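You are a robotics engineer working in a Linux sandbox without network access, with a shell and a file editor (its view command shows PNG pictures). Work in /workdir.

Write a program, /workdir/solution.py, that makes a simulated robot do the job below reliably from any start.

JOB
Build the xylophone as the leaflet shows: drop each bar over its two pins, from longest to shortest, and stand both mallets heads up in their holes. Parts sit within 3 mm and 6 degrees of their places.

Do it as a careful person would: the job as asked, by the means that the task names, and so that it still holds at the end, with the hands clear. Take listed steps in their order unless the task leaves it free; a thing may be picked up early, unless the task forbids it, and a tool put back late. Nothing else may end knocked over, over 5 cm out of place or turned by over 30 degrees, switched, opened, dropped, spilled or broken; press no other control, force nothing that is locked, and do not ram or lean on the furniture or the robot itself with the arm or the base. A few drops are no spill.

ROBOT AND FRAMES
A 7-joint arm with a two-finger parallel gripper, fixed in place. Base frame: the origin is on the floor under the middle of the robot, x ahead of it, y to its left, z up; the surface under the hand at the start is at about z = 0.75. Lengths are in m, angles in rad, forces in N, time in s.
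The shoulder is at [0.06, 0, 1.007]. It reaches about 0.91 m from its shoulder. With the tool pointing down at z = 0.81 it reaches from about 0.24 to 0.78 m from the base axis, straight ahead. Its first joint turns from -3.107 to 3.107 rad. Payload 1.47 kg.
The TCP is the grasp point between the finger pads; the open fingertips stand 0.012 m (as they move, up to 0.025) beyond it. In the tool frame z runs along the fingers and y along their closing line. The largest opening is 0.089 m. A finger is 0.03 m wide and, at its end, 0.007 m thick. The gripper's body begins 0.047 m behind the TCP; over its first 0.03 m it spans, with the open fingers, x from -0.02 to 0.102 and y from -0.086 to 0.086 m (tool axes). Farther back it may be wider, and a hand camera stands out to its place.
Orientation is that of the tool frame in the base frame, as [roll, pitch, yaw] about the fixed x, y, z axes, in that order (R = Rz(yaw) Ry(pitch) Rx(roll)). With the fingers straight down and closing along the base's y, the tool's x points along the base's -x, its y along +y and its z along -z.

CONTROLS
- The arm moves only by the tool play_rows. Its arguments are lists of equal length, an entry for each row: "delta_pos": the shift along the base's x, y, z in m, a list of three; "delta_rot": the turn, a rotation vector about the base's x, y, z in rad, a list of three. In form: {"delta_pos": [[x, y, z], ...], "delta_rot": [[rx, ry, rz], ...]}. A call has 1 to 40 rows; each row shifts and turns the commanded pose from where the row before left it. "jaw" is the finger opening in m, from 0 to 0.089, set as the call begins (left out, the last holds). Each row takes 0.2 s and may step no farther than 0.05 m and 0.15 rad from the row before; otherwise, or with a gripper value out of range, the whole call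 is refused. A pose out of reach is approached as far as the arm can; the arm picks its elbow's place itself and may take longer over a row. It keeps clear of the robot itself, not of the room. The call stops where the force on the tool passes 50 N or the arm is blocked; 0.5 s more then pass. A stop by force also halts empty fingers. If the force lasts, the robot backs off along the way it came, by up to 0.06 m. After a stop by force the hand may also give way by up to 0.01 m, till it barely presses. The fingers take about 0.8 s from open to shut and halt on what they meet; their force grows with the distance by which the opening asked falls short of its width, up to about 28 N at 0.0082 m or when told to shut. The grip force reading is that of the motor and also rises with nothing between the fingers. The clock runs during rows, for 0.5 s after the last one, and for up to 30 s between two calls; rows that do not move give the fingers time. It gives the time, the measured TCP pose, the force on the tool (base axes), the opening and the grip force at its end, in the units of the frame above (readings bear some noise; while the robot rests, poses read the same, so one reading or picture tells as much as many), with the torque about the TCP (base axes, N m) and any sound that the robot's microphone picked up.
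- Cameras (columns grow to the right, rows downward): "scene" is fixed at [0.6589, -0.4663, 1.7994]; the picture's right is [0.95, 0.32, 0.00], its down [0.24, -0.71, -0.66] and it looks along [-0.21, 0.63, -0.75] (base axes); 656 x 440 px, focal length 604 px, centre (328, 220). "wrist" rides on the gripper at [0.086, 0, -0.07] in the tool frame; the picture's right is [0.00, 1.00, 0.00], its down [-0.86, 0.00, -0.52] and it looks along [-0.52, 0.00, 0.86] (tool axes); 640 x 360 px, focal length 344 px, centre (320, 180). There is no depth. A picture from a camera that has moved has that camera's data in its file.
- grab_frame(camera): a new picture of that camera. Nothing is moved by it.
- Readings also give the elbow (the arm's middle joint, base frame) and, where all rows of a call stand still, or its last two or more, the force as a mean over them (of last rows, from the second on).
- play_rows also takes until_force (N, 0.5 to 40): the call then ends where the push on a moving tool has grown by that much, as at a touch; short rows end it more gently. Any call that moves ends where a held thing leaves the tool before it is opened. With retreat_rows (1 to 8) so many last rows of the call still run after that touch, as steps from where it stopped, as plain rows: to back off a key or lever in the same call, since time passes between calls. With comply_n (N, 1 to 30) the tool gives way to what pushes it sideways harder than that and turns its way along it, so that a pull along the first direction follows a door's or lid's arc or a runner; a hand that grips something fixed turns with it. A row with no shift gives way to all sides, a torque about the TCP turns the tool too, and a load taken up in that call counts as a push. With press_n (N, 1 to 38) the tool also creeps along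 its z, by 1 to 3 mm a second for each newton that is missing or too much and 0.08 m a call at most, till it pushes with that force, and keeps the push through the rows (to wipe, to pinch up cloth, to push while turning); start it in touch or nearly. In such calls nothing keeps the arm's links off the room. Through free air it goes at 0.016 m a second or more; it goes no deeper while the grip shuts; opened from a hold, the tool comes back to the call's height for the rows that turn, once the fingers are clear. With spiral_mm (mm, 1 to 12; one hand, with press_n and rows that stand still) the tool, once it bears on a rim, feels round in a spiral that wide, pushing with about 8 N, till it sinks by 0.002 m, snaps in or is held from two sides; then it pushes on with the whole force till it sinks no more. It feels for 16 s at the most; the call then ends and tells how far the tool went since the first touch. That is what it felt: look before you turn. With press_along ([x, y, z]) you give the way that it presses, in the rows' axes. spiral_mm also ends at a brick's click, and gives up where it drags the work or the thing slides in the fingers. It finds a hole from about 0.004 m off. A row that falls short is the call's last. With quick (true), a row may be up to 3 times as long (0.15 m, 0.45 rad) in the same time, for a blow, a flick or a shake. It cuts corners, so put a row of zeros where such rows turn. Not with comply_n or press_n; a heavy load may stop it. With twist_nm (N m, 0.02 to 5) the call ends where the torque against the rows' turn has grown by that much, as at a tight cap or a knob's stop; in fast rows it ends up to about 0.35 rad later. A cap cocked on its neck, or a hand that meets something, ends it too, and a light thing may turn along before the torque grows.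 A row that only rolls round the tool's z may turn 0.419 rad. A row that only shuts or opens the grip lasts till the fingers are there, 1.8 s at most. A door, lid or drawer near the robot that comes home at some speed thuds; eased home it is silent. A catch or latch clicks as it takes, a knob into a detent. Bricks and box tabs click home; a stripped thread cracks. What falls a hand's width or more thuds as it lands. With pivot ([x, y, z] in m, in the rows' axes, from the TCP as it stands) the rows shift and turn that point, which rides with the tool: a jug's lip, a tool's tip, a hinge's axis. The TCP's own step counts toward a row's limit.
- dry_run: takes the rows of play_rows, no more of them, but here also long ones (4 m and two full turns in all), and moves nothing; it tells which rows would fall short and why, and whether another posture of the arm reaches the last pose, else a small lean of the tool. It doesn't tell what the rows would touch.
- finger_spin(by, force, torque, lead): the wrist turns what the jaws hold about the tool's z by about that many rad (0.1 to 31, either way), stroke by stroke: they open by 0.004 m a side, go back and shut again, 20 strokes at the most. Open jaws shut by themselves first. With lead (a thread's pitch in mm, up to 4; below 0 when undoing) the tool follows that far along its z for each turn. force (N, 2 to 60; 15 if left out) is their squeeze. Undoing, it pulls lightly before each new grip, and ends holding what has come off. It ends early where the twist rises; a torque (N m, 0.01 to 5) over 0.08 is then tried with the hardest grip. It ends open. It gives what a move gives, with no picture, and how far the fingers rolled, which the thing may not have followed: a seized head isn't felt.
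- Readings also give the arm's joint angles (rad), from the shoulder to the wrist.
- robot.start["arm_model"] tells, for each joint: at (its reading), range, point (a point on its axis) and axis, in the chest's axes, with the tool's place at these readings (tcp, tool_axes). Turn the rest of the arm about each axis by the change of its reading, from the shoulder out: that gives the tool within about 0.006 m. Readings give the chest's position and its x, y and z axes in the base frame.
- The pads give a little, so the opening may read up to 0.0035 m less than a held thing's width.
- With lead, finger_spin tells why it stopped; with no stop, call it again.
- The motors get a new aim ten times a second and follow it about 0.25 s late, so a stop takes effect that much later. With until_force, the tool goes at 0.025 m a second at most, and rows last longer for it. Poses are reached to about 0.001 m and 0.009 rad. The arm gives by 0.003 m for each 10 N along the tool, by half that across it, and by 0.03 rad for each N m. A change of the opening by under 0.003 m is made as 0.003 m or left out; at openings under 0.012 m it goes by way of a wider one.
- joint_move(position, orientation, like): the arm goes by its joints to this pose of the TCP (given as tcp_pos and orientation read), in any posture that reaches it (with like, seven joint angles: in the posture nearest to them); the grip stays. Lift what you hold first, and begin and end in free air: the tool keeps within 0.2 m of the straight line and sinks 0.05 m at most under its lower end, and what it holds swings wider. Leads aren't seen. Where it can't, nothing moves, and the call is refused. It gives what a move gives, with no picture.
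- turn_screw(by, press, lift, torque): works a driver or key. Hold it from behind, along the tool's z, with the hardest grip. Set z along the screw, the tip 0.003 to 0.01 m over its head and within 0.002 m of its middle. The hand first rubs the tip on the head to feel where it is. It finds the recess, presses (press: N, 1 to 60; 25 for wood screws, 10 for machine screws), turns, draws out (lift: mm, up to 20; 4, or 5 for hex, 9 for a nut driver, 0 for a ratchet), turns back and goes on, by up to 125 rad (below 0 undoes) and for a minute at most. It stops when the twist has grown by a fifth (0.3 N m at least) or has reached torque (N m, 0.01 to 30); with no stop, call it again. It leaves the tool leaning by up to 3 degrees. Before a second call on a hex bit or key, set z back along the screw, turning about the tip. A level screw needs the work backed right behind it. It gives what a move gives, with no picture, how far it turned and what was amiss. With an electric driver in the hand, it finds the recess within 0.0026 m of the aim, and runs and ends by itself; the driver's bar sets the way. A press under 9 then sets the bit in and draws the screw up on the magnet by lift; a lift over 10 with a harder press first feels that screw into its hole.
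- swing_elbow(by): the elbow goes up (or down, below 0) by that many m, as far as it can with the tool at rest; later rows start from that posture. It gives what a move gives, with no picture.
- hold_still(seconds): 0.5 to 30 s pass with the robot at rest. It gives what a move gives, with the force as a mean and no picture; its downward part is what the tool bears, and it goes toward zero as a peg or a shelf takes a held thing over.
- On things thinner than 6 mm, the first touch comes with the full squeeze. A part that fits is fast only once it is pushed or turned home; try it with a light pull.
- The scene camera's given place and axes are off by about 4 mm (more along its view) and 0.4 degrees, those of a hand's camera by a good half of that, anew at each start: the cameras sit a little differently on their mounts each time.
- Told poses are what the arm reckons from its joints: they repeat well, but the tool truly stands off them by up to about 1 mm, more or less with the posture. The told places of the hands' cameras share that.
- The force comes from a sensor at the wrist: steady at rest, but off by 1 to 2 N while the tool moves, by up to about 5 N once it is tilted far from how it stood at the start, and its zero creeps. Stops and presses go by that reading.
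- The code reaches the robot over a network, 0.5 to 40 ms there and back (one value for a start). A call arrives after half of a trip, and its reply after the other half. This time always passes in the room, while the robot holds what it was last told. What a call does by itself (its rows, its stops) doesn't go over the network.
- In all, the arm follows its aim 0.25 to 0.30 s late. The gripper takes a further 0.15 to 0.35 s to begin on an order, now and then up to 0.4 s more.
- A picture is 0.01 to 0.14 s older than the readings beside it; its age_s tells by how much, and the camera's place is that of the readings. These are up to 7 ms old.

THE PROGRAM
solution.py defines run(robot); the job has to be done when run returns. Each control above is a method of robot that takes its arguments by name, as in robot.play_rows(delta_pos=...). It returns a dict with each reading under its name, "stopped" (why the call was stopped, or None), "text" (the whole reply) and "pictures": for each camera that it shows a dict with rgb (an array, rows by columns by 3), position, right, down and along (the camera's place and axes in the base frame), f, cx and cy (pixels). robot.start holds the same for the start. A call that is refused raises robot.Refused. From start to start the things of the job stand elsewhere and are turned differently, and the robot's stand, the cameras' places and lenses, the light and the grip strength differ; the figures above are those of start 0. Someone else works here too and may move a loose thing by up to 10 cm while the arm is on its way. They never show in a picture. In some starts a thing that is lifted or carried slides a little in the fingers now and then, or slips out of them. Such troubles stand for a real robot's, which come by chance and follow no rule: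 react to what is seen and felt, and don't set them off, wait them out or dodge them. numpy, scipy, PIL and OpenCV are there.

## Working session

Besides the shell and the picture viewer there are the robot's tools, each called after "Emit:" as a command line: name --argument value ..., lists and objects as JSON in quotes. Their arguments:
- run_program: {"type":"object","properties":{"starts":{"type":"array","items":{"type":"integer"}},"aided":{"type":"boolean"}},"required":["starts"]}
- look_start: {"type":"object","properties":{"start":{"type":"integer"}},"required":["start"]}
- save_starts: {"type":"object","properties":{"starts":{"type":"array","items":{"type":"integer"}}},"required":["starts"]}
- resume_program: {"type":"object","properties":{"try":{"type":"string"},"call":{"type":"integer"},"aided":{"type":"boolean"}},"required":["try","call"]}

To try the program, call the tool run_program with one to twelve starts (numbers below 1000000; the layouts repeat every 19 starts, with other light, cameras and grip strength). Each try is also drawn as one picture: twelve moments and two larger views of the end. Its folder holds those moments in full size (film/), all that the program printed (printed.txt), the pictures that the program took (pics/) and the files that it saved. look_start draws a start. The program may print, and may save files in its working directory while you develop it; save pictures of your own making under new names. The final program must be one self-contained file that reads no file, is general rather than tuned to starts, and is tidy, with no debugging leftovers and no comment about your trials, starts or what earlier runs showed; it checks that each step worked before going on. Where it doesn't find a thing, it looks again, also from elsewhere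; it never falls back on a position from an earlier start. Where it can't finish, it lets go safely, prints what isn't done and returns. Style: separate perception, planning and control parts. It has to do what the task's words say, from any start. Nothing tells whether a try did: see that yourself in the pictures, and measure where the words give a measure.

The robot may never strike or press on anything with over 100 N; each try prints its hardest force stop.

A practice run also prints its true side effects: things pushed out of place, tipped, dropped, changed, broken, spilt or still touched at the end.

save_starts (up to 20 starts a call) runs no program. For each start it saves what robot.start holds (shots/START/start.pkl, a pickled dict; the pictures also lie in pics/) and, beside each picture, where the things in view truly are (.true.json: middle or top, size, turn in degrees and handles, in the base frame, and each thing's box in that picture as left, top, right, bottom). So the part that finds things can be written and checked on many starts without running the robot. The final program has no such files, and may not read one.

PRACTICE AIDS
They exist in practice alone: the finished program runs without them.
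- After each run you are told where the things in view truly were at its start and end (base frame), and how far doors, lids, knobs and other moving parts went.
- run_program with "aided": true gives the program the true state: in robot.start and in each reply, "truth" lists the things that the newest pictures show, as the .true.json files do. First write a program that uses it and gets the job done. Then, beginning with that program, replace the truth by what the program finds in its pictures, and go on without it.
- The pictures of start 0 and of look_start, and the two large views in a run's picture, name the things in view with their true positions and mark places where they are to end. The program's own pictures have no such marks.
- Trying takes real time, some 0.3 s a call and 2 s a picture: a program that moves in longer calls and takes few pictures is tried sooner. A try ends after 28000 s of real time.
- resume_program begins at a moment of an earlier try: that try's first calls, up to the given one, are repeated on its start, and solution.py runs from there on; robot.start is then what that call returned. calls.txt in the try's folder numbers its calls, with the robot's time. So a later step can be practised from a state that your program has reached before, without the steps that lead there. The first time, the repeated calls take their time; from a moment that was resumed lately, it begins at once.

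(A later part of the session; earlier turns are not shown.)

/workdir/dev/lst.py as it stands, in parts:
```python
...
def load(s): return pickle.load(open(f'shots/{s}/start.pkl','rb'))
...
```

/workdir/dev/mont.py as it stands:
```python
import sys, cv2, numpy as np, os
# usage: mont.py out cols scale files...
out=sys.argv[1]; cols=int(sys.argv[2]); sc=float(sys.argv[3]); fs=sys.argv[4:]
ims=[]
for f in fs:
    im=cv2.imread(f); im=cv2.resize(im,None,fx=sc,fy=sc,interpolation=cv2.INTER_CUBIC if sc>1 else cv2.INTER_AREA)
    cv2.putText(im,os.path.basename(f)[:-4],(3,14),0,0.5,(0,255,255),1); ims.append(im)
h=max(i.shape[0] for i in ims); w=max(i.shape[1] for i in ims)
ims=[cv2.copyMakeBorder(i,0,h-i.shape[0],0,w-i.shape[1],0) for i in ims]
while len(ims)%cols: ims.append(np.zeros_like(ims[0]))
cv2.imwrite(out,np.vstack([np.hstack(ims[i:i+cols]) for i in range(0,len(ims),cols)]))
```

View /workdir/dev/m1.png

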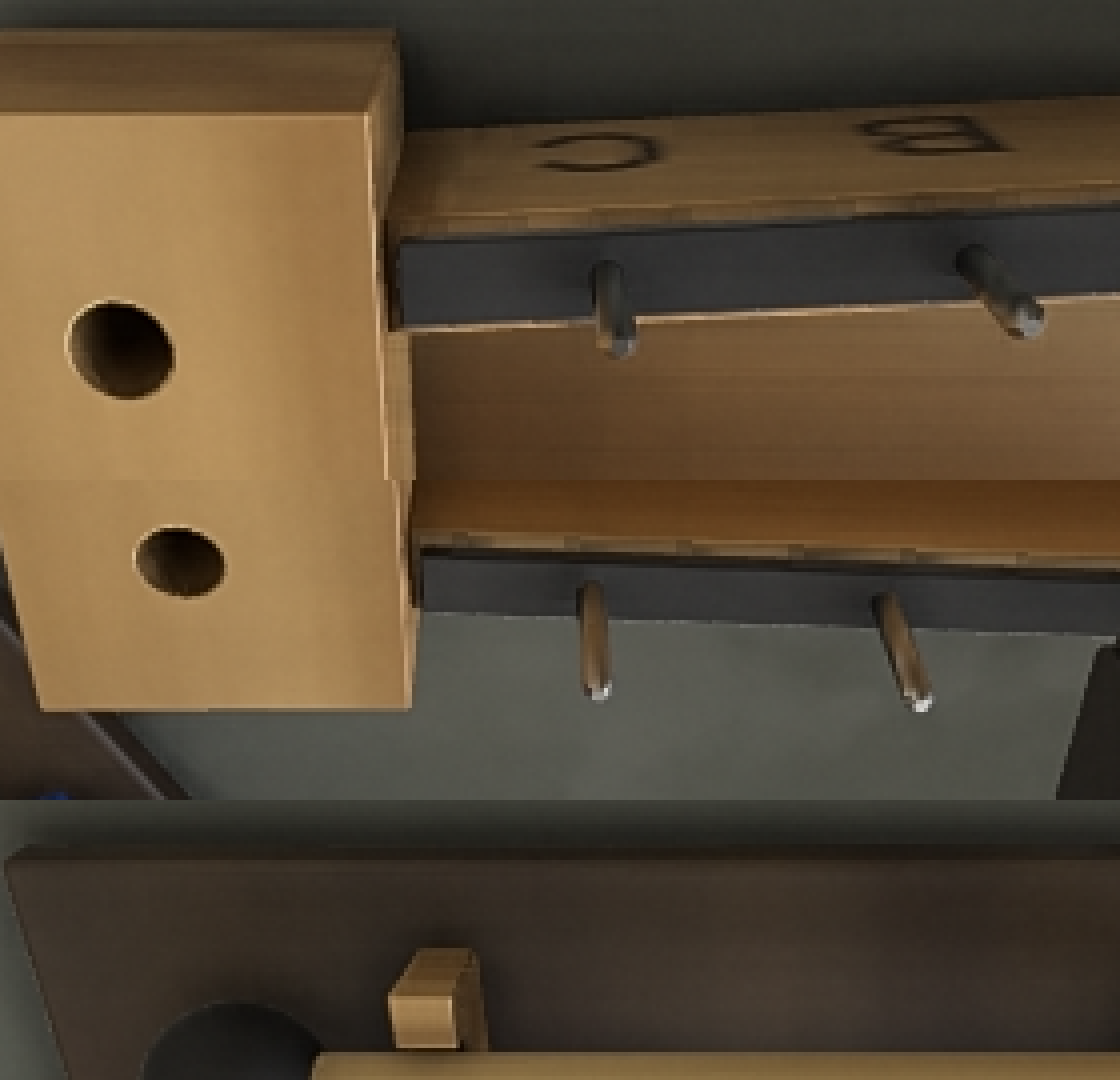

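```bash
cd /workdir && cat > dev/meas2.py <<'E'
import pickle, numpy as np, cv2
from scipy.spatial.transform import Rotation as Rot
from scipy.optimize import least_squares
np.set_printoptions(precision=4,suppress=True,linewidth=150)
L=pickle.load(open('runs/003_start0/log.pkl','rb'))
P=[r['pictures']['wrist'] for _,r,_ in L]
def cam(p,d):
    C=np.column_stack([p['right'],p['down'],p['along']]); U,_,V=np.linalg.svd(C); C=U@V
    return p['position']+C@d[:3], C@Rot.from_rotvec(d[3:6]).as_matrix()
def proj(p,d,X):
    o,C=cam(p,d); q=(X-o)@C
    f=p['f']*(1+(d[6] if len(d)>6 else 0)); xy=q[...,:2]/q[...,2:]
    if len(d)>7: xy=xy*(1+d[7]*(xy**2).sum(-1,keepdims=True))
    return xy*f+[p['cx']-.5,p['cy']-.5]
def back(p,d,uv,z):
    o,C=cam(p,d); r=np.c_[(uv-[p['cx']-.5,p['cy']-.5])/p['f'],np.ones(len(uv))]@C.T
    return o+r*((z-o[2])/r[:,2])[:,None]
from scipy.ndimage import map_coordinates
def hole(p,d,X,rad):
    g=p['rgb'].astype(float).max(2)
    for it in range(3):
        a=np.linspace(0,2*np.pi,32,endpoint=False); rr=np.linspace(0.3,1.9,65)*rad
        Q=X+np.stack([np.cos(a)[:,None]*rr,np.sin(a)[:,None]*rr,0*a[:,None]*rr],-1)
        uv=proj(p,d,Q)
        if uv.min()<2 or uv[...,0].max()>637 or uv[...,1].max()>357: return None
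        v=map_coordinates(g,[uv[...,1],uv[...,0]],order=3); gr=np.gradient(v,axis=1); k=gr.argmax(1)
        E=Q[np.arange(32),k,:2]
        s=least_squares(lambda x:np.linalg.norm(E-x[:2],axis=1)-x[2],[X[0],X[1],rad],loss='soft_l1',f_scale=1e-4)
        X=np.r_[s.x[:2],X[2]]
    if np.median(abs(s.fun))>2e-4 or v[:,0].mean()>0.6*v[:,-1].mean(): return None
    return proj(p,d,X),s.x[2],X
if __name__=='__main__':
    d=np.zeros(6)
    X0=list(back(P[4],d,np.array([[220,127.],[235,220]]),0.815))+list(back(P[16],d,np.array([[321,71.],[321,223],[212,95],[231,207],[432,87],[411,213],[98,80],[144,218]]),0.777))
    obs=[]
    for i,p in enumerate(P):
        for j,X in enumerate(X0):
            if (X-p['position'])@p['along']<0.03: continue
            h=hole(p,d,X,0.0055 if j<2 else 0.0033)
            if h: obs.append((i,j,h[0],h[1]))
    print(len(obs),[(i,j,round(r*2000,1)) for i,j,_,r in obs])
    for nd in (6,8):
        def res(x):
            return np.concatenate([proj(P[i],x[:nd],x[nd+3*j:nd+3+3*j])-uv for i,j,uv,_ in obs]+[x[:3]/0.005*.2])
        s=least_squares(res,np.r_[np.zeros(nd),np.ravel(X0)],loss='soft_l1',f_scale=0.5,x_scale=1e-3)
        print(s.x[:nd],'rms',np.sqrt(np.mean(s.fun**2)),np.median(abs(s.fun))); X=s.x[nd:].reshape(-1,3); print(X)
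        print([round(np.linalg.norm(X[k]-X[k+1]),5) for k in range(0,10,2)])
        if nd==6: np.save('dev/d0.npy',s.x); print([(i,j,*np.round(r,1).tolist()) for (i,j,_,_),r in zip(obs,s.fun[:-3].reshape(-1,2)) if j<2])
E
python3 dev/meas2.py
```

```text
49 [(0, 3, np.float64(6.0)), (0, 6, np.float64(6.0)), (0, 7, np.float64(5.8)), (1, 2, np.float64(5.6)), (1, 4, np.float64(5.9)), (1, 5, np.float64(5.1)), (1, 6, np.float64(5.5)), (1, 8, np.float64(5.8)), (1, 9, np.float64(5.8)), (3, 6, np.float64(6.0)), (4, 0, np.float64(10.0)), (4, 1, np.float64(9.9)), (4, 6, np.float64(5.9)), (5, 2, np.float64(5.3)), (5, 6, np.float64(5.7)), (5, 7, np.float64(5.2)), (8, 6, np.float64(6.0)), (15, 2, np.float64(6.1)), (15, 3, np.float64(6.0)), (15, 4, np.float64(6.1)), (15, 5, np.float64(6.0)), (15, 6, np.float64(6.1)), (15, 7, np.float64(5.9)), (15, 8, np.float64(6.1)), (15, 9, np.float64(5.9)), (16, 2, np.float64(6.2)), (16, 3, np.float64(6.2)), (16, 4, np.float64(6.1)), (16, 5, np.float64(6.1)), (16, 6, np.float64(6.2)), (16, 7, np.float64(6.1)), (16, 8, np.float64(6.2)), (16, 9, np.float64(6.2)), (17, 2, np.float64(6.2)), (17, 3, np.float64(6.3)), (17, 4, np.float64(6.2)), (17, 5, np.float64(6.2)), (17, 6, np.float64(6.4)), (17, 7, np.float64(6.5)), (17, 9, np.float64(6.2)), (18, 2, np.float64(6.2)), (18, 4, np.float64(6.1)), (18, 5, np.float64(6.0)), (18, 6, np.float64(6.3)), (19, 2, np.float64(6.2)), (19, 4, np.float64(6.1)), (19, 5, np.float64(6.1)), (19, 6, np.float64(6.3)), (19, 8, np.float64(6.1))]
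[-0.0014  0.0006  0.001   0.0022  0.0042  0.0002] rms 0.1662393737152076 0.06518059038052115
[[0.3861 0.1866 0.7012]
 [0.3623 0.2195 0.8287]
 [0.5372 0.1739 0.7756]
 [0.6007 0.2376 0.7757]
 [0.5829 0.1446 0.7755]
 [0.63   0.192  0.7755]
 [0.5053 0.2171 0.7756]
 [0.558  0.2697 0.7757]
 [0.6149 0.1017 0.7755]
 [0.6728 0.1599 0.7756]]
[np.float64(0.13388), np.float64(0.08993), np.float64(0.0668), np.float64(0.07454), np.float64(0.0821)]
[(4, 0, 0.0, 0.0), (4, 1, -0.0, 0.0)]
[-0.0013  0.0005  0.0011  0.0021  0.004   0.0002 -0.0002  0.001 ] rms 0.16452776688040036 0.07284849321607112
[[0.3233 0.2074 0.8304]
 [0.3568 0.2198 0.8352]
 [0.5372 0.1739 0.7755]
 [0.6008 0.2376 0.7755]
 [0.5829 0.1446 0.7753]
 [0.63   0.1919 0.7754]
 [0.5053 0.2171 0.7754]
 [0.558  0.2697 0.7756]
 [0.6149 0.1017 0.7753]
 [0.6729 0.1599 0.7754]]
[np.float64(0.0361), np.float64(0.08999), np.float64(0.06681), np.float64(0.07454), np.float64(0.08212)]
```

```bash
cd /workdir && cat > dev/meas3.py <<'E'
import sys; sys.path.insert(0,'dev')
from meas2 import *
d=np.load('dev/d0.npy')[:6]
def tri(obs,d=d):
    s=least_squares(lambda X:np.concatenate([proj(P[i],d,X)-uv for i,uv in obs]),[0.33,0.3,0.79],x_scale=1e-3); return s.x,np.abs(s.fun).max()
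h0=tri([(4,(220,127)),(8,(366,246))]); h0b=tri([(4,(220,127)),(8,(271,246))]); print(h0,h0b)
A=tri([(4,(220,127)),(12,(406,220))]);B=tri([(4,(235,220)),(12,(421,127))]); print(A,B)
X0=[A[0],B[0]]+list(np.load('dev/d0.npy')[12:].reshape(-1,3))
obs=[]
for i,p in enumerate(P):
    for j,X in enumerate(X0):
        if (X-p['position'])@p['along']<0.03: continue
        h=hole(p,d,X,0.0055 if j<2 else 0.0033)
        if h: obs.append((i,j,h[0],h[1]))
nd=6
def res(x):
    return np.concatenate([proj(P[i],x[:nd],x[nd+3*j:nd+3+3*j])-uv for i,j,uv,_ in obs]+[x[:3]/0.005*.2])
s=least_squares(res,np.r_[np.zeros(nd),np.ravel(X0)],loss='soft_l1',f_scale=0.5,x_scale=1e-3)
print(s.x[:nd],'rms',np.sqrt(np.mean(s.fun**2)),np.median(abs(s.fun))); X=s.x[nd:].reshape(-1,3); print(X)
print([(i,j,round(float(rr)*2000,1),*np.round(r,1).tolist()) for (i,j,_,rr),r in zip(obs,s.fun[:-3].reshape(-1,2)) if j<2])
np.save('dev/d1.npy',s.x); print(np.linalg.norm(X[0]-X[1]))
y=np.radians(-72); u=np.array([np.cos(y),np.sin(y)]); v=np.array([-u[1],u[0]]); print([( (x[:2]-[.311,.376])@u,(x[:2]-[.311,.376])@v) for x in X[:2]], np.degrees(np.arctan2(*(X[1]-X[0])[1::-1])))
E
python3 dev/meas3.py
```

```text
(array([0.3958, 0.1816, 0.7244]), np.float64(26.535044676320666)) (array([0.3395, 0.202 , 0.7965]), np.float64(0.31888796784710394))
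(array([0.3396, 0.202 , 0.7963]), np.float64(0.23472912599908113)) (array([0.3889, 0.2181, 0.7963]), np.float64(0.12275379512695395))
[-0.0012  0.0011  0.0002  0.0022  0.0037  0.0003] rms 0.2193673067212914 0.0861517045951814
[[0.3398 0.2021 0.7975]
 [0.3891 0.218  0.7975]
 [0.5371 0.174  0.7767]
 [0.6006 0.2375 0.7767]
 [0.5828 0.1447 0.7765]
 [0.6299 0.192  0.7766]
 [0.5053 0.2171 0.7766]
 [0.558  0.2697 0.7768]
 [0.6147 0.1018 0.7766]
 [0.6727 0.1599 0.7766]]
[(1, 0, 11.3, 0.0, -0.7), (1, 1, 11.2, 0.0, -0.6), (4, 0, 11.4, 0.1, 0.1), (4, 1, 11.3, -0.0, 0.2), (5, 0, 11.1, -0.1, -0.2), (5, 1, 11.1, -0.3, -0.2), (8, 0, 11.3, 0.5, 0.5), (8, 1, 11.3, 0.4, 0.4), (9, 0, 11.1, -0.4, 0.3), (9, 1, 11.2, -0.7, 0.3), (12, 0, 11.3, 0.1, -0.1), (12, 1, 11.4, 0.1, -0.2)]
0.051847537131229304
[(np.float64(0.17428758178249504), np.float64(-0.02635053117478159)), (np.float64(0.17440143535321187), np.float64(0.025496879478618728))] 17.87418236480979
```

```bash
cd /workdir && cat > dev/meas4.py <<'E'
import sys; sys.path.insert(0,'dev')
from meas2 import *
x=np.load('dev/d1.npy'); d=x[:6]; H=x[6:12].reshape(2,3)
y=np.radians(17.874-90); u=np.array([np.cos(y),np.sin(y),0]); v=np.array([-u[1],u[0],0]); o=H.mean(0)-0.1745*u; o[2]=0.7495
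F=np.column_stack([u,v,[0,0,1]])
def loc(X): return (X-o)@F
def tri(obs,d=d):
    s=least_squares(lambda X:np.concatenate([proj(P[i],d,X)-uv for i,uv in obs]),[0.33,0.3,0.79],x_scale=1e-3); return loc(s.x),round(np.abs(s.fun).max(),2)
print('block',loc(back(P[4],d,np.array([[155,69.],[281.7,68.3],[291.2,257],[201,257]]),0.7975)))
print('pin8 tip',tri([(4,(344.5,125.5)),(12,(303,250)),(8,(243,174))]), tri([(4,(339,254)),(12,(298,125)),(8,(397,174))]))
print('pin8 base',tri([(4,(341.5,108)),(12,(303,228))]), tri([(4,(338,227)),(12,(299,108))]))
print('pin1 tip',tri([(2,(430,94)),(10,(245,270)),(6,(202,110))]), tri([(2,(398,273)),(10,(218,89)),(6,(448,110))]))
print('plate',tri([(2,(524,33)),(10,(191,282)),(6,(143,34))]),tri([(2,(451,286)),(10,(121,27)),(6,(508,34))]))
def rect(i,z,x0,x1,s=0.0002,hw=0.075):
    U,V=np.meshgrid(np.arange(x0,x1,s),np.arange(hw,-hw,-s)); Q=o+U[...,None]*u+V[...,None]*v+[0,0,z]
    uv=proj(P[i],d,Q).astype(np.float32); im=cv2.remap(P[i]['rgb'][:,:,::-1],uv[...,0],uv[...,1],cv2.INTER_CUBIC)
    for k in np.arange(np.ceil(x0*100),x1*100): 
        cv2.line(im,(int((k/100-x0)/s),0),(int((k/100-x0)/s),10),(0,255,255)); cv2.putText(im,str(int(k)),(int((k/100-x0)/s)-8,24),0,.4,(0,255,255))
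    return im
if __name__=='__main__':
    cv2.imwrite('dev/m1.png',np.vstack([np.hstack([rect(6,0.048,-.205,-.09),rect(8,0.048,0.08,.205)]),np.hstack([rect(2,0.048,-.205,-.09),rect(4,0.048,0.08,.205)])]))
E
python3 dev/meas4.py
```

```text
block [[ 0.197  -0.0513  0.048 ]
 [ 0.1457 -0.0516  0.048 ]
 [ 0.1461  0.0518  0.048 ]
 [ 0.1965  0.0515  0.048 ]]
pin8 tip (array([ 0.1206, -0.033 ,  0.0628]), np.float64(1.03)) (array([0.1203, 0.0333, 0.0641]), np.float64(2.13))
pin8 base (array([ 0.1205, -0.0337,  0.0449]), np.float64(0.3)) (array([0.1202, 0.0333, 0.0445]), np.float64(0.12))
pin1 tip (array([-0.1595, -0.0464,  0.0644]), np.float64(1.18)) (array([-0.1595,  0.0472,  0.0642]), np.float64(0.51))
plate (array([-0.1886, -0.0651,  0.0596]), np.float64(10.1)) (array([-0.189 ,  0.0658,  0.0599]), np.float64(9.55))
```

View /workdir/dev/m1.png

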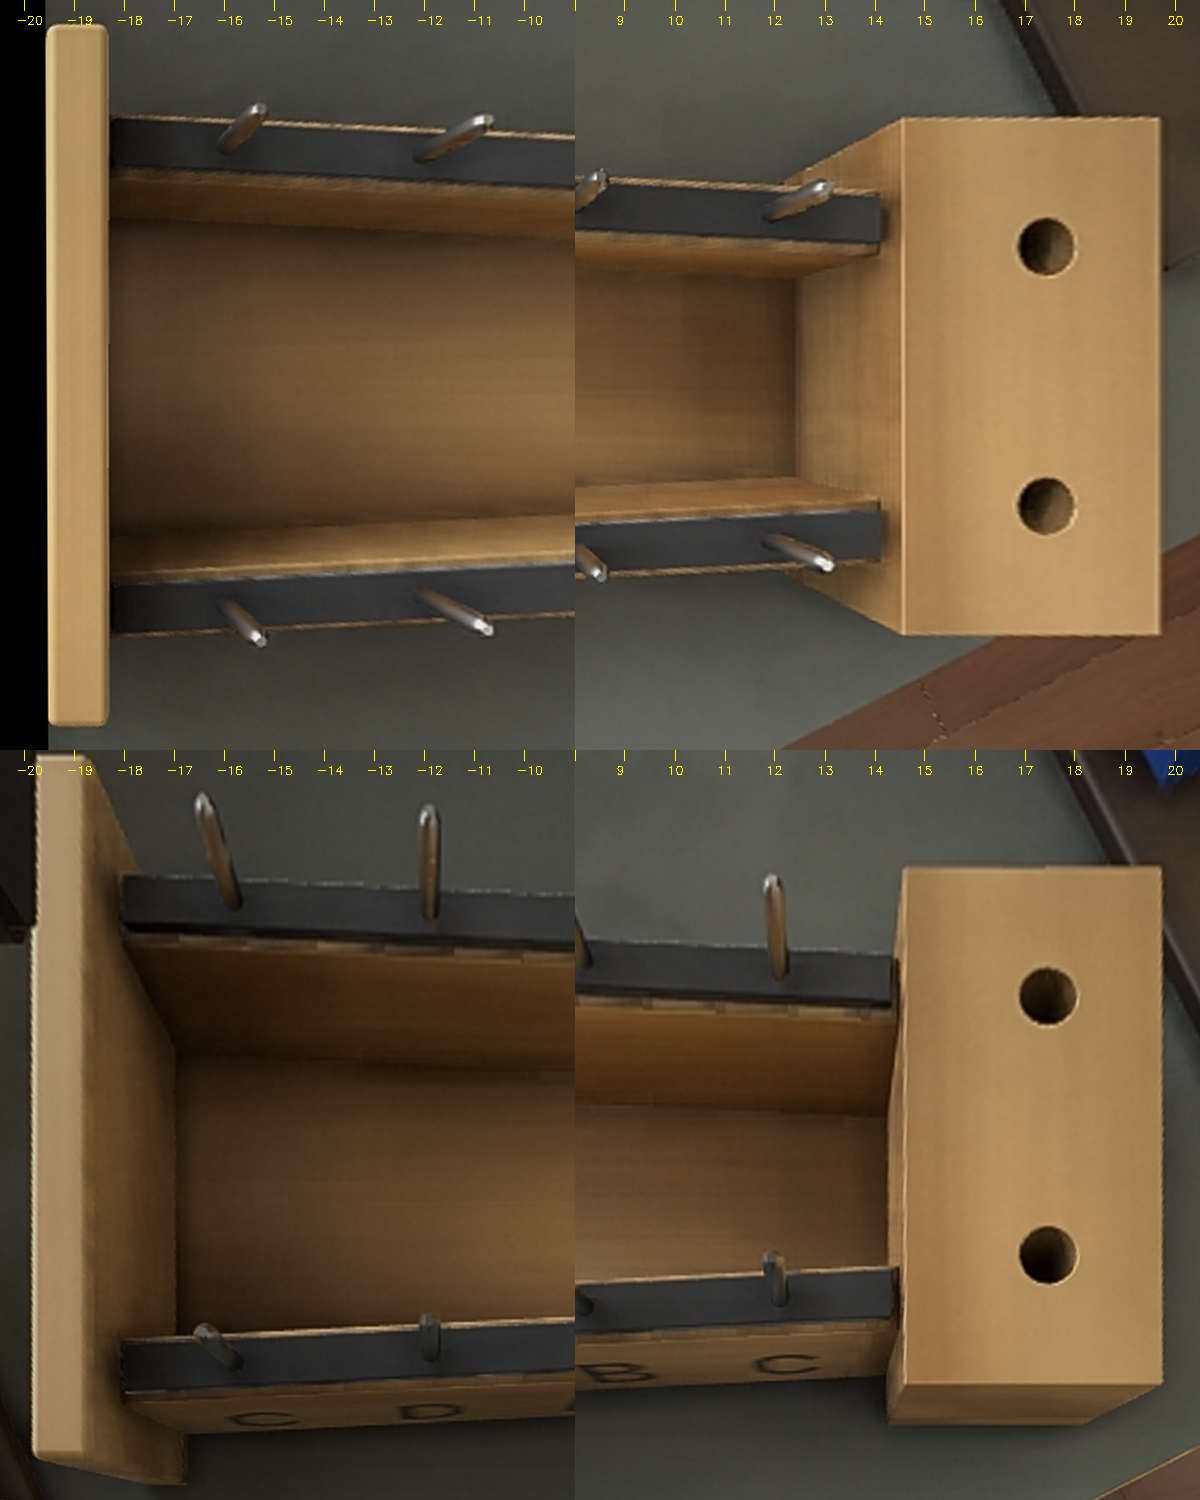

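```bash
cd /workdir
cat > solution.py <<'E'
import numpy as np, pickle
from scipy.spatial.transform import Rotation as Rot
np.set_printoptions(precision=4,suppress=True,linewidth=150)
def R_of(r): return Rot.from_euler('xyz', r['orientation']).as_matrix()
def down(yaw, pitch=0.0):
    x = np.array([np.cos(yaw), np.sin(yaw), 0]); z = np.array([0,0,-1.0])
    R = np.column_stack([x, np.cross(z,x), z])
    return R @ Rot.from_rotvec([0,pitch,0]).as_matrix()
class Arm:
    def __init__(s, robot):
        s.robot=robot; s.r=robot.start; s.log=[]
    def go(s,p,R,n=1,quiet=False,**kw):
        p0=np.array(s.r['tcp_pos']); R0=R_of(s.r)
        dp=np.array(p)-p0; dr=Rot.from_matrix(R@R0.T).as_rotvec()
        n=int(max(n,np.ceil(np.linalg.norm(dp)/0.04),np.ceil(np.linalg.norm(dr)/0.14)))
        s.r=s.robot.play_rows(delta_pos=[(dp/n).tolist()]*n,delta_rot=[(dr/n).tolist()]*n,**kw)
        if not quiet: print('go',np.round(p,4),'err mm',1000*(np.array(s.r['tcp_pos'])-p),1000*Rot.from_matrix(R_of(s.r)@R.T).as_rotvec().round(4),s.r['stopped'],s.r['contact_force'],s.r['grip_width'],s.r['grasp_force'],s.r['time_s'])
    def rel(s,d,n=1,**kw):
        p0=np.array(s.r['tcp_pos']); R0=R_of(s.r)
        s.r=s.robot.play_rows(delta_pos=[list(d)]*n,delta_rot=[[0,0,0]]*n,**kw)
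        print('rel',d,n,'moved mm',1000*(np.array(s.r['tcp_pos'])-p0),1000*Rot.from_matrix(R_of(s.r)@R0.T).as_rotvec().round(4),s.r['tcp_pos'][2],s.r['stopped'],s.r['contact_force'],s.r['grip_width'],s.r['grasp_force'],s.r['time_s'])
    def look(s,tag,c='wrist'):
        r=s.robot.grab_frame(camera=c)
        s.log.append((tag,r,s.r))
        return r
def run(robot):
    a=Arm(robot)
    a.go([0.4,0.35,1.0],down(1.8),quiet=True)
    a.go([0.52,0.38,0.85],down(0.6))
    print(robot.dry_run(delta_pos=[[0.1,0.1,0],[0.1,0.1,0]],delta_rot=[[0,0,0]]*2))
    for i in range(3): a.go([0.52,0.38,0.85],down(0.6))
    for i in range(2): a.rel([0,0,0])
    for i in range(3): a.rel([0.0003,0,0])
    for i in range(2): a.rel([0,0,-0.01])
    for w,step in ((0.089,0.002),(0.06,0.001),(0.04,0.001),(0.028,0.0005),(0.012,0.004),(0.0,0.001)):
        a.go([0.52,0.38,0.785],down(0.6),jaw=w,n=6,quiet=True)
        a.look('jaw')
        a.rel([0,0,-step],40,until_force=3)
        if w==0.089: print(a.r['text'])
        r=robot.hold_still(seconds=0.5); print(r['tcp_pos'],r['contact_force']); a.r=r
    a.go([0.52,0.38,0.87],down(0.6),jaw=0.042,quiet=True)
    a.go([0.569,0.206,0.85],down(np.pi/4),quiet=True)
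    o=-0.008*np.array([.707,.707,0])
    a.go(o+[0.569,0.206,0.80],down(np.pi/4)); a.go(o+[0.569,0.206,0.787],down(np.pi/4)); a.look('pre')
    a.rel([0,0,0],1,jaw=0.0); print(a.r['text'])
    a.look('grip')
    a.rel([0,0,0.02],4); a.look('lift'); a.look('lift','scene')
    a.rel([0,0,0],3)
    y=np.radians(17.874-90); u=np.array([np.cos(y),np.sin(y),0]); c=np.array([0.36445,0.21005,0])-0.1745*u
    yaw=y+np.pi/2; x=np.array([np.cos(yaw),np.sin(yaw),0])
    for z in (0.95,0.90,0.845):
        a.go(c-0.1195*u-0.008*x+[0,0,z],down(yaw)); a.look('hover')
    a.go(c-0.1195*u-0.008*x+[0,0,0.842],down(yaw))
    a.rel([0,0,-0.001],35,until_force=3); a.look('down')
    a.rel([0,0,0],1,jaw=0.033); a.look('open');a.look('open','scene')
    a.rel([0,0,0.01],6); a.look('up')
    print(a.r['text'])
    pickle.dump(a.log,open('log.pkl','wb'))
E
```

```text
(no output)
```

Emit:
run_program --starts '[0]' --aided true

```text
start 0: the program ran to its end; ended at 75 s after 62 calls; force stops 0; side effects: none; picture: runs/004_start0/film.png
truly, at the start (base frame, m): xylophone frame middle [0.311, 0.376, 0.782], turned -72.0 degrees; red bar middle [0.151, 0.646, 0.771], turned -49.0 degrees; orange bar middle [0.569, 0.206, 0.771], turned -45.0 degrees; yellow bar middle [0.081, 0.726, 0.771], turned -49.0 degrees; green bar middle [0.644, 0.131, 0.771], turned -45.0 degrees; teal bar middle [0.186, 0.606, 0.771], turned -49.0 degrees; blue bar middle [0.532, 0.244, 0.771], turned -45.0 degrees; purple bar middle [0.116, 0.686, 0.771], turned -49.0 degrees; pink bar middle [0.606, 0.169, 0.771], turned -45.0 degrees; mallet middle [0.039, 0.587, 0.774], turned 41.0 degrees; mallet middle [0.499, 0.103, 0.774], turned 45.0 degrees; bar board middle [0.112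, 0.647, 0.762], turned -49.0 degrees
truly, at the end (base frame, m): xylophone frame middle [0.311, 0.376, 0.782], turned -72.0 degrees; red bar middle [0.151, 0.646, 0.771], turned -49.0 degrees; orange bar middle [0.273, 0.491, 0.801], turned -72.0 degrees; yellow bar middle [0.081, 0.726, 0.771], turned -49.0 degrees; green bar middle [0.644, 0.131, 0.771], turned -45.0 degrees; teal bar middle [0.186, 0.606, 0.771], turned -49.0 degrees; blue bar middle [0.532, 0.244, 0.771], turned -45.0 degrees; purple bar middle [0.116, 0.686, 0.771], turned -49.0 degrees; pink bar middle [0.606, 0.169, 0.771], turned -45.0 degrees; mallet middle [0.039, 0.587, 0.774], turned 41.0 degrees; mallet middle [0.499, 0.103, 0.774], turned 45.0 degrees; bar board middle [0.112, 0.647, 0.762], turned -49.0 degrees; orange t-shirt middle [0.294, 0.816, 0.784], its own corners (two of the hem, then the upper outer ends) [[0.347, 0.875, 0.751], [0.306, 0.816, 0.751], [0.189, 0.845, 0.751], [0.375, 0.81, 0.751]], the middle of its top edge [0.229, 0.767, 0.76], 17% lying open; xylophone leaflet middle [0.647, 0.7, 0.883], turned -45.0 degrees
s much as was asked; the commanded pose now lies on the row's line, as far along as the tool got [0.1, -0.3, 0.4] 0.0 23.1 49.0
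[0.5198, 0.3803, 0.7742] [0.2, -0.1, 0.0]
go [0.5633 0.2003 0.8   ] err mm [0.956 0.656 0.4  ] [ 0.4  4.7 -1.4] None [-0.1, 0.0, -0.2] 0.0415 0.0 53.6
go [0.5633 0.2003 0.787 ] err mm [-0.044 -0.244 -0.4  ] [-7.5 -4.7 -2.4] None [-0.1, 0.0, 0.0] 0.0415 0.0 54.4
rel [0, 0, 0] 1 moved mm [-0.1  0.   0.1] [0. 0. 0.] 0.7867 None [0.1, -0.1, 0.1] 0.0281 28.2 55.8
time_s: 55.8
tcp_pos: [0.5632, 0.2001, 0.7867]
orientation: [3.133, 0.002, 0.783]
contact_force: [0.1, -0.1, 0.1]
mean force: [-0.08, -0.12, 0.03]
torque: [0.03, 0.01, 0.01]
grip_width: 0.0281
grasp_force: 28.2
joint angles: [0.66, 0.503, -0.298, 1.944, 0.204, 0.723, -0.541]
elbow: [0.2162, 0.1011, 1.239]
joints allow a turn about the tool's z of: [4.014, -3.316]
chest position: [0.0, 0.0002, 1.007]
chest axes: [[1.0, 0.0, 0.0], [0.0, 1.0, 0.0], [0.0, 0.0, 1.0]]
rel [0, 0, 0.02] 4 moved mm [-0.9 -0.6 80.3] [0. 0. 0.] 0.867 None [-0.1, -0.2, -0.7] 0.0281 27.6 57.1
rel [0, 0, 0] 3 moved mm [ 0.1  0.2 -0.3] [0. 0. 0.] 0.8667 None [-0.1, 0.2, -0.7] 0.0281 27.4 58.3
go [0.2666 0.4874 0.95  ] err mm [1.1998 0.2957 1.2   ] [ 0.5 -3.   4. ] None [0.1, -0.2, -0.5] 0.0281 27.8 61.9
go [0.2666 0.4874 0.9   ] err mm [0.7998 0.1957 0.6   ] [ 3.4  1.1 -5. ] None [-0.1, 0.0, -0.3] 0.0281 27.9 62.8
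go [0.2666 0.4874 0.845 ] err mm [-1.1002 -0.3043 -1.2   ] [-1.5  2.7  4. ] None [-0.2, -0.3, -0.2] 0.0281 28.0 63.8
go [0.2666 0.4874 0.842 ] err mm [-0.3002  0.7957 -0.1   ] [-0.6 -3.3 -5. ] None [0.0, -0.1, -0.4] 0.0281 27.6 65.4
rel [0, 0, -0.001] 35 moved mm [ -0.2   0.  -25.1] [0. 0. 0.] 0.8168 stopped in row 29: the force on the tool changed by as much as was asked; the commanded pose now lies on the row's line, as far along as the tool got [0.0, -0.6, 0.6] 0.0281 27.6 71.7
rel [0, 0, 0] 1 moved mm [0. 0. 0.] [0. 0. 0.] 0.8168 None [0.1, -0.1, 0.0] 0.0329 0.0 72.8
rel [0, 0, 0.01] 6 moved mm [-0.6 -0.5 60.3] [0. 0. 0.] 0.8771 None [-0.2, -0.3, 0.0] 0.0329 0.0 74.6
time_s: 74.6
tcp_pos: [0.2655, 0.4877, 0.8771]
orientation: [3.14, -0.003, 0.307]
contact_force: [-0.2, -0.3, 0.0]
torque: [0.05, -0.02, -0.01]
grip_width: 0.0329
grasp_force: 0.0
joint angles: [1.234, 0.293, -0.066, 1.937, 0.019, 0.911, 0.852]
elbow: [0.1082, 0.126, 1.272]
joints allow a turn about the tool's z of: [2.269, -4.014]
chest position: [0.0, 0.0002, 1.007]
chest axes: [[1.0, 0.0, 0.0], [0.0, 1.0, 0.0], [0.0, 0.0, 1.0]]
```

```bash
cd /workdir && head -48 runs/004_start0/printed.txt | cut -c1-600; ls runs/004_start0/pics/*.png | xargs -n1 basename | tr '\n' ' '
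```

```text
go [0.52 0.38 0.85] err mm [-0.5 -0.4 -0.1] [-4.9 -0.9 -3. ] None [0.2, -0.3, -0.1] 0.0888 0.1 5.1
{'stopped': None, 'text': 'would fall short: row 1, 2 (row 1: the arm is stretched; short by 0.018 m and 0.0 rad; no clear posture reaches the last pose from here)', 'would fall short': 'row 1, 2 (row 1: the arm is stretched; short by 0.018 m and 0.0 rad; no clear posture reaches the last pose from here)', 'truth': [{'name': 'xylophone frame', 'centre': [0.311, 0.376, 0.782], 'size': [0.394, 0.136, 0.065], 'yaw': -72.0, 'tilt': 0, 'foot_top_z': [0.75, 0.815]}, {'name': 'red bar', 'centre': [0.151, 0.646, 0.771], 'size': [0.028, 0.17, 0.012], 'yaw': -49.0, 'tilt': 0, 'foot_top_z': [0.765, 0.777
go [0.52 0.38 0.85] err mm [-0.4 -0.3  0.1] [-4.6 -3.2 -1. ] None [0.0, -0.2, 0.1] 0.0888 0.0 5.8
go [0.52 0.38 0.85] err mm [0.7 0.  0.2] [ 4.1  0.4 -1. ] None [0.0, -0.2, 0.1] 0.0888 0.0 6.6
go [0.52 0.38 0.85] err mm [-0.2 -0.1  0.1] [ 4.1  0.4 -1. ] None [-0.2, -0.2, 0.0] 0.0888 0.1 7.3
rel [0, 0, 0] 1 moved mm [0.2 0.  0.1] [0. 0. 0.] 0.8502 None [0.1, -0.4, 0.1] 0.0888 0.1 8.1
rel [0, 0, 0] 1 moved mm [-0.1  0.  -0.1] [0. 0. 0.] 0.8501 None [0.1, -0.3, 0.0] 0.0888 0.1 8.8
rel [0.0003, 0, 0] 1 moved mm [0. 0. 0.] [0. 0. 0.] 0.8501 None [-0.3, -0.2, -0.2] 0.0888 0.0 9.6
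rel [0.0003, 0, 0] 1 moved mm [ 1.   0.4 -0.1] [0. 0. 0.] 0.85 None [0.0, -0.4, -0.1] 0.0888 0.1 10.3
rel [0.0003, 0, 0] 1 moved mm [-0.1  0.1  0. ] [0. 0. 0.] 0.85 None [-0.1, -0.3, -0.1] 0.0888 0.0 11.1
rel [0, 0, -0.01] 1 moved mm [  0.5   0.1 -10.4] [0. 0. 0.] 0.8396 None [0.0, -0.3, -0.1] 0.0888 0.0 11.8
rel [0, 0, -0.01] 1 moved mm [-0.9 -0.3 -9.5] [0. 0. 0.] 0.8301 None [0.0, -0.2, -0.1] 0.0888 0.0 12.6
rel [0, 0, -0.002] 40 moved mm [  0.4   0.5 -21.9] [-1.6 -1.1  0. ] 0.7623 stopped in row 13: the force on the tool changed by as much as was asked; the commanded pose now lies on the row's line, as far along as the tool got [-0.2, 0.0, 0.4] 0.0888 0.0 17.6
time_s: 17.6
tcp_pos: [0.5204, 0.38, 0.7623]
orientation: [-3.14, 0.0, 0.608]
contact_force: [-0.2, 0.0, 0.4]
torque: [-0.01, -0.01, -0.01]
grip_width: 0.0888
grasp_force: 0.0
joint angles: [0.909, 0.707, -0.258, 1.677, 0.239, 0.789, -0.066]
elbow: [0.2109, 0.1721, 1.197]
joints allow a turn about the tool's z of: [3.491, -3.665]
chest position: [0.0, 0.0002, 1.007]
chest axes: [[1.0, 0.0, 0.0], [0.0, 1.0, 0.0], [0.0, 0.0, 1.0]]
stopped in row 13: the force on the tool changed by as much as was asked; the commanded pose now lies on the row's line, as far along as the tool got
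[0.5205, 0.3799, 0.7624] [0.1, 0.1, 0.2]
rel [0, 0, -0.001] 40 moved mm [  0.2   0.4 -13.7] [1.7 1.1 0. ] 0.771 stopped in row 18: the force on the tool changed by as much as was asked; the commanded pose now lies on the row's line, as far along as the tool got [0.1, -0.4, 0.5] 0.06 0.4 24.4
[0.5195, 0.3806, 0.7711] [0.0, -0.4, 0.3]
rel [0, 0, -0.001] 40 moved mm [ -0.7   0.3 -10.5] [1.7 1.1 0. ] 0.7739 stopped in row 14: the force on the tool changed by as much as was asked; the commanded pose now lies on the row's line, as far along as the tool got [-0.3, -0.2, 0.4] 0.04 0.1 30.4
[0.5199, 0.3799, 0.7739] [-0.2, -0.2, 0.1]
rel [0, 0, -0.0005] 40 moved mm [-0.2 -0.1 -9.5] [1.7 1.1 0. ] 0.7749 stopped in row 25: the force on the tool changed by as much as was asked; the commanded pose now lies on the row's line, as far along as the tool got [0.2, -0.1, 0.2] 0.0281 0.2 38.7
[0.5195, 0.3797, 0.7749] [0.1, -0.2, 0.0]
rel [0, 0, -0.004] 40 moved mm [  0.6   0.  -10. ] [0. 0. 0.] 0.7752 stopped in row 5: the force on the tool changed by as much as was asked; the commanded pose now lies on the row's line, as far along as the tool got [-0.2, -0.2, 0.7] 0.012 0.0 42.9
[0.5211, 0.3802, 0.7752] [-0.1, -0.1, 0.3]
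rel [0, 0, -0.001] 40 moved mm [  0.7  -0.4 -10.1] [-0. -0.  2.] 0.7742 stopped in row 14: the force on the tool changed by as much as was asked; the commanded pose now lies on the row's line, as far along as the tool got [0.1, -0.3, 0.4] 0.0 23.1 49.0
[0.5198, 0.3803, 0.7742] [0.2, -0.1, 0.0]
go [0.5633 0.2003 0.8   ] err mm [0.956 0.656 0.4  ] [ 0.4  4.7 -1.4] None [-0.1, 0.0, -0.2] 0.0415 0.0 53.6
go [0.5633 0.2003 0.787 ] err mm [-0.044 -0.244 -0.4  ] [-7.5 -4.7 -2.4] None [-0.1, 0.0, 0.0] 0.0415 0.0 54.4
rel [0, 0, 0] 1 moved mm [-0.1  0.   0.1] [0. 0. 0.] 0.7867 None [0.1, -0.1, 0.1] 0.0281 28.2 55.8
time_s: 55.8
tcp_pos: [0.5632, 0.2001, 0.7867]
orientation: [3.133, 0.002, 0.783]
contact_force: [0.1, -0.1, 0.1]
mean force: [-0.08, -0.12, 0.03]
torque: [0.03, 0.01, 0.01]
grip_width: 0.0281
grasp_force: 28.2
000_scene.png 000_wrist.png 017_wrist.png 022_wrist.png 027_wrist.png 032_wrist.png 037_wrist.png 042_wrist.png 051_wrist.png 053_wrist.png 055_wrist.png 056_scene.png 059_wrist.png 062_wrist.png 064_wrist.png 068_wrist.png 070_wrist.png 071_scene.png 073_wrist.png 
```

```bash
cd /workdir && P=runs/004_start0/pics; python3 dev/mont.py dev/m1.png 2 1 $P/{027,037,051,055,059,064,068,073}_wrist.png; python3 -c "
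import cv2
a=cv2.imread('$P/056_scene.png')[150:330,310:450]; b=cv2.imread('$P/071_scene.png')[40:220,230:370]
import numpy as np
cv2.imwrite('dev/m2.png',cv2.resize(np.hstack([a,b]),None,fx=3.5,fy=3.5,interpolation=cv2.INTER_CUBIC))"
```

```text
(no output)
```

View /workdir/dev/m1.png

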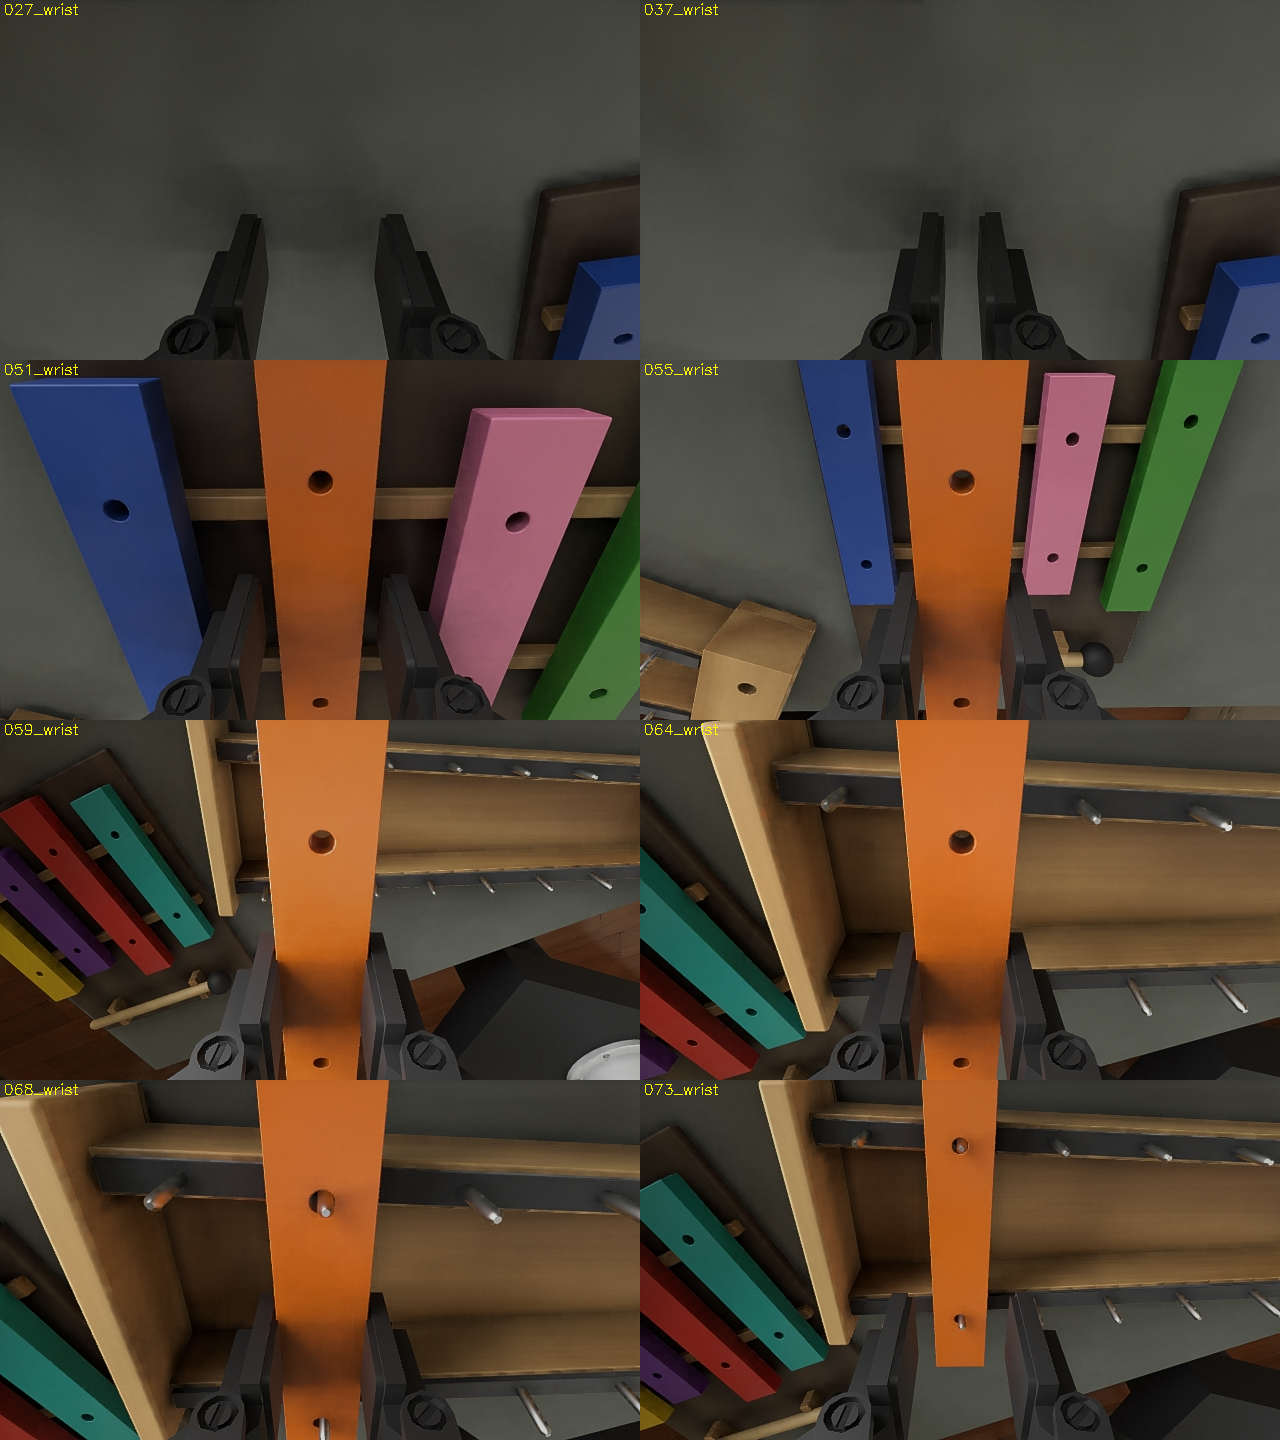

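View /workdir/dev/m2.png

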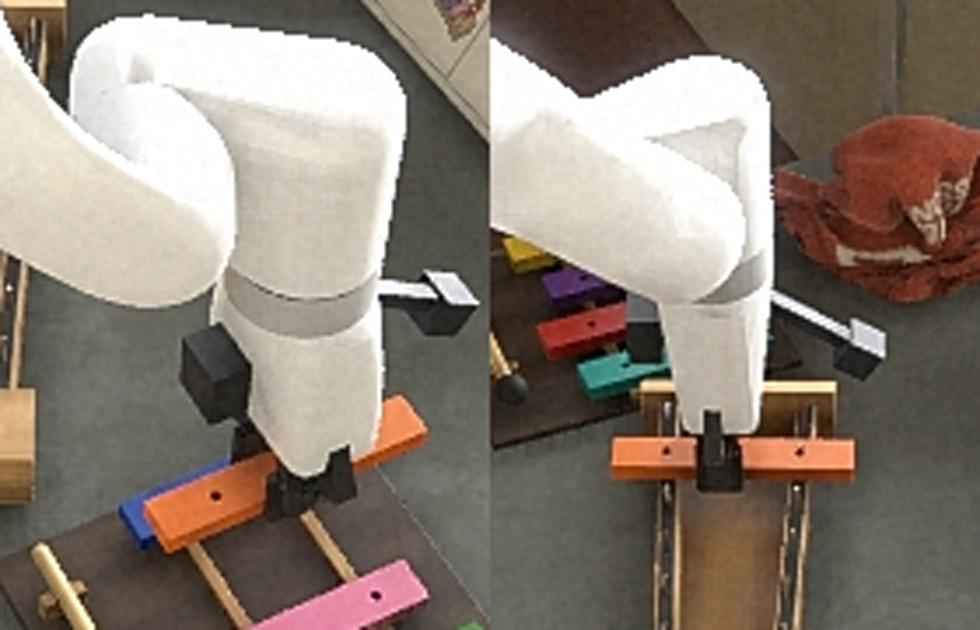

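```bash
cd /workdir
python3 - <<'E'
s=open('/workdir/solution.py').read()
s=s[:s.index('def run(robot)')]+'''
def run(robot):
    a=Arm(robot)
    a.go([0.4,0.35,1.0],down(1.8),quiet=True)
    yaw=np.radians(135); d=np.array([np.cos(yaw),np.sin(yaw),0]); n=np.array([-d[1],d[0],0]); c=np.array([0.499,0.103,0]); al=np.radians(45)
    for s in (-0.05,0.05):
        a.go(c+s*n-0.02*d+[0,0,0.88],down(yaw),quiet=True); a.look('m')
    a.go(c+[0,0,0.88],down(yaw-np.pi/2),quiet=True); a.look('m')
    g=c-0.005*d
    a.go(g+[0,0,0.87],down(yaw,al),jaw=0.026); a.look('m'); print(a.r['joint angles'])
    a.go(g+[0,0,0.80],down(yaw,al)); a.look('m')
    a.go(g+[0,0,0.787],down(yaw,al),n=5,until_force=3); a.look('m'); a.look('m','scene')
    a.rel([0,0,0],1,jaw=0.0); a.look('grip')
    a.rel([0,0,0.02],8); a.look('lift')
    h=np.array([0.3891,0.218,0]); yaw=np.radians(-50); x=np.array([np.cos(yaw),np.sin(yaw),0])
    a.go([0.45,0.16,0.98],down(np.radians(40),0)); print(a.r['joint angles'])
    a.go(h+0.013*x+[0,0,0.95],down(yaw,al-np.pi/2)); a.look('hover'); print(a.r['joint angles'])
    a.go(h+0.013*x+[0,0,0.896],down(yaw,al-np.pi/2)); a.look('hover'); a.look('m','scene')
    a.rel([0,0,-0.0015],40,until_force=3); a.look('down'); a.look('m','scene')
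    a.rel([0,0,0],1,jaw=0.03); a.look('open')
    z=down(yaw,al-np.pi/2)[:,2]
    a.rel((-0.01*z).tolist(),7); a.look('up')
    print(a.r['text'])
    pickle.dump(a.log,open('log.pkl','wb'))
'''
open('/workdir/solution.py','w').write(s)
E
```

```text
(no output)
```

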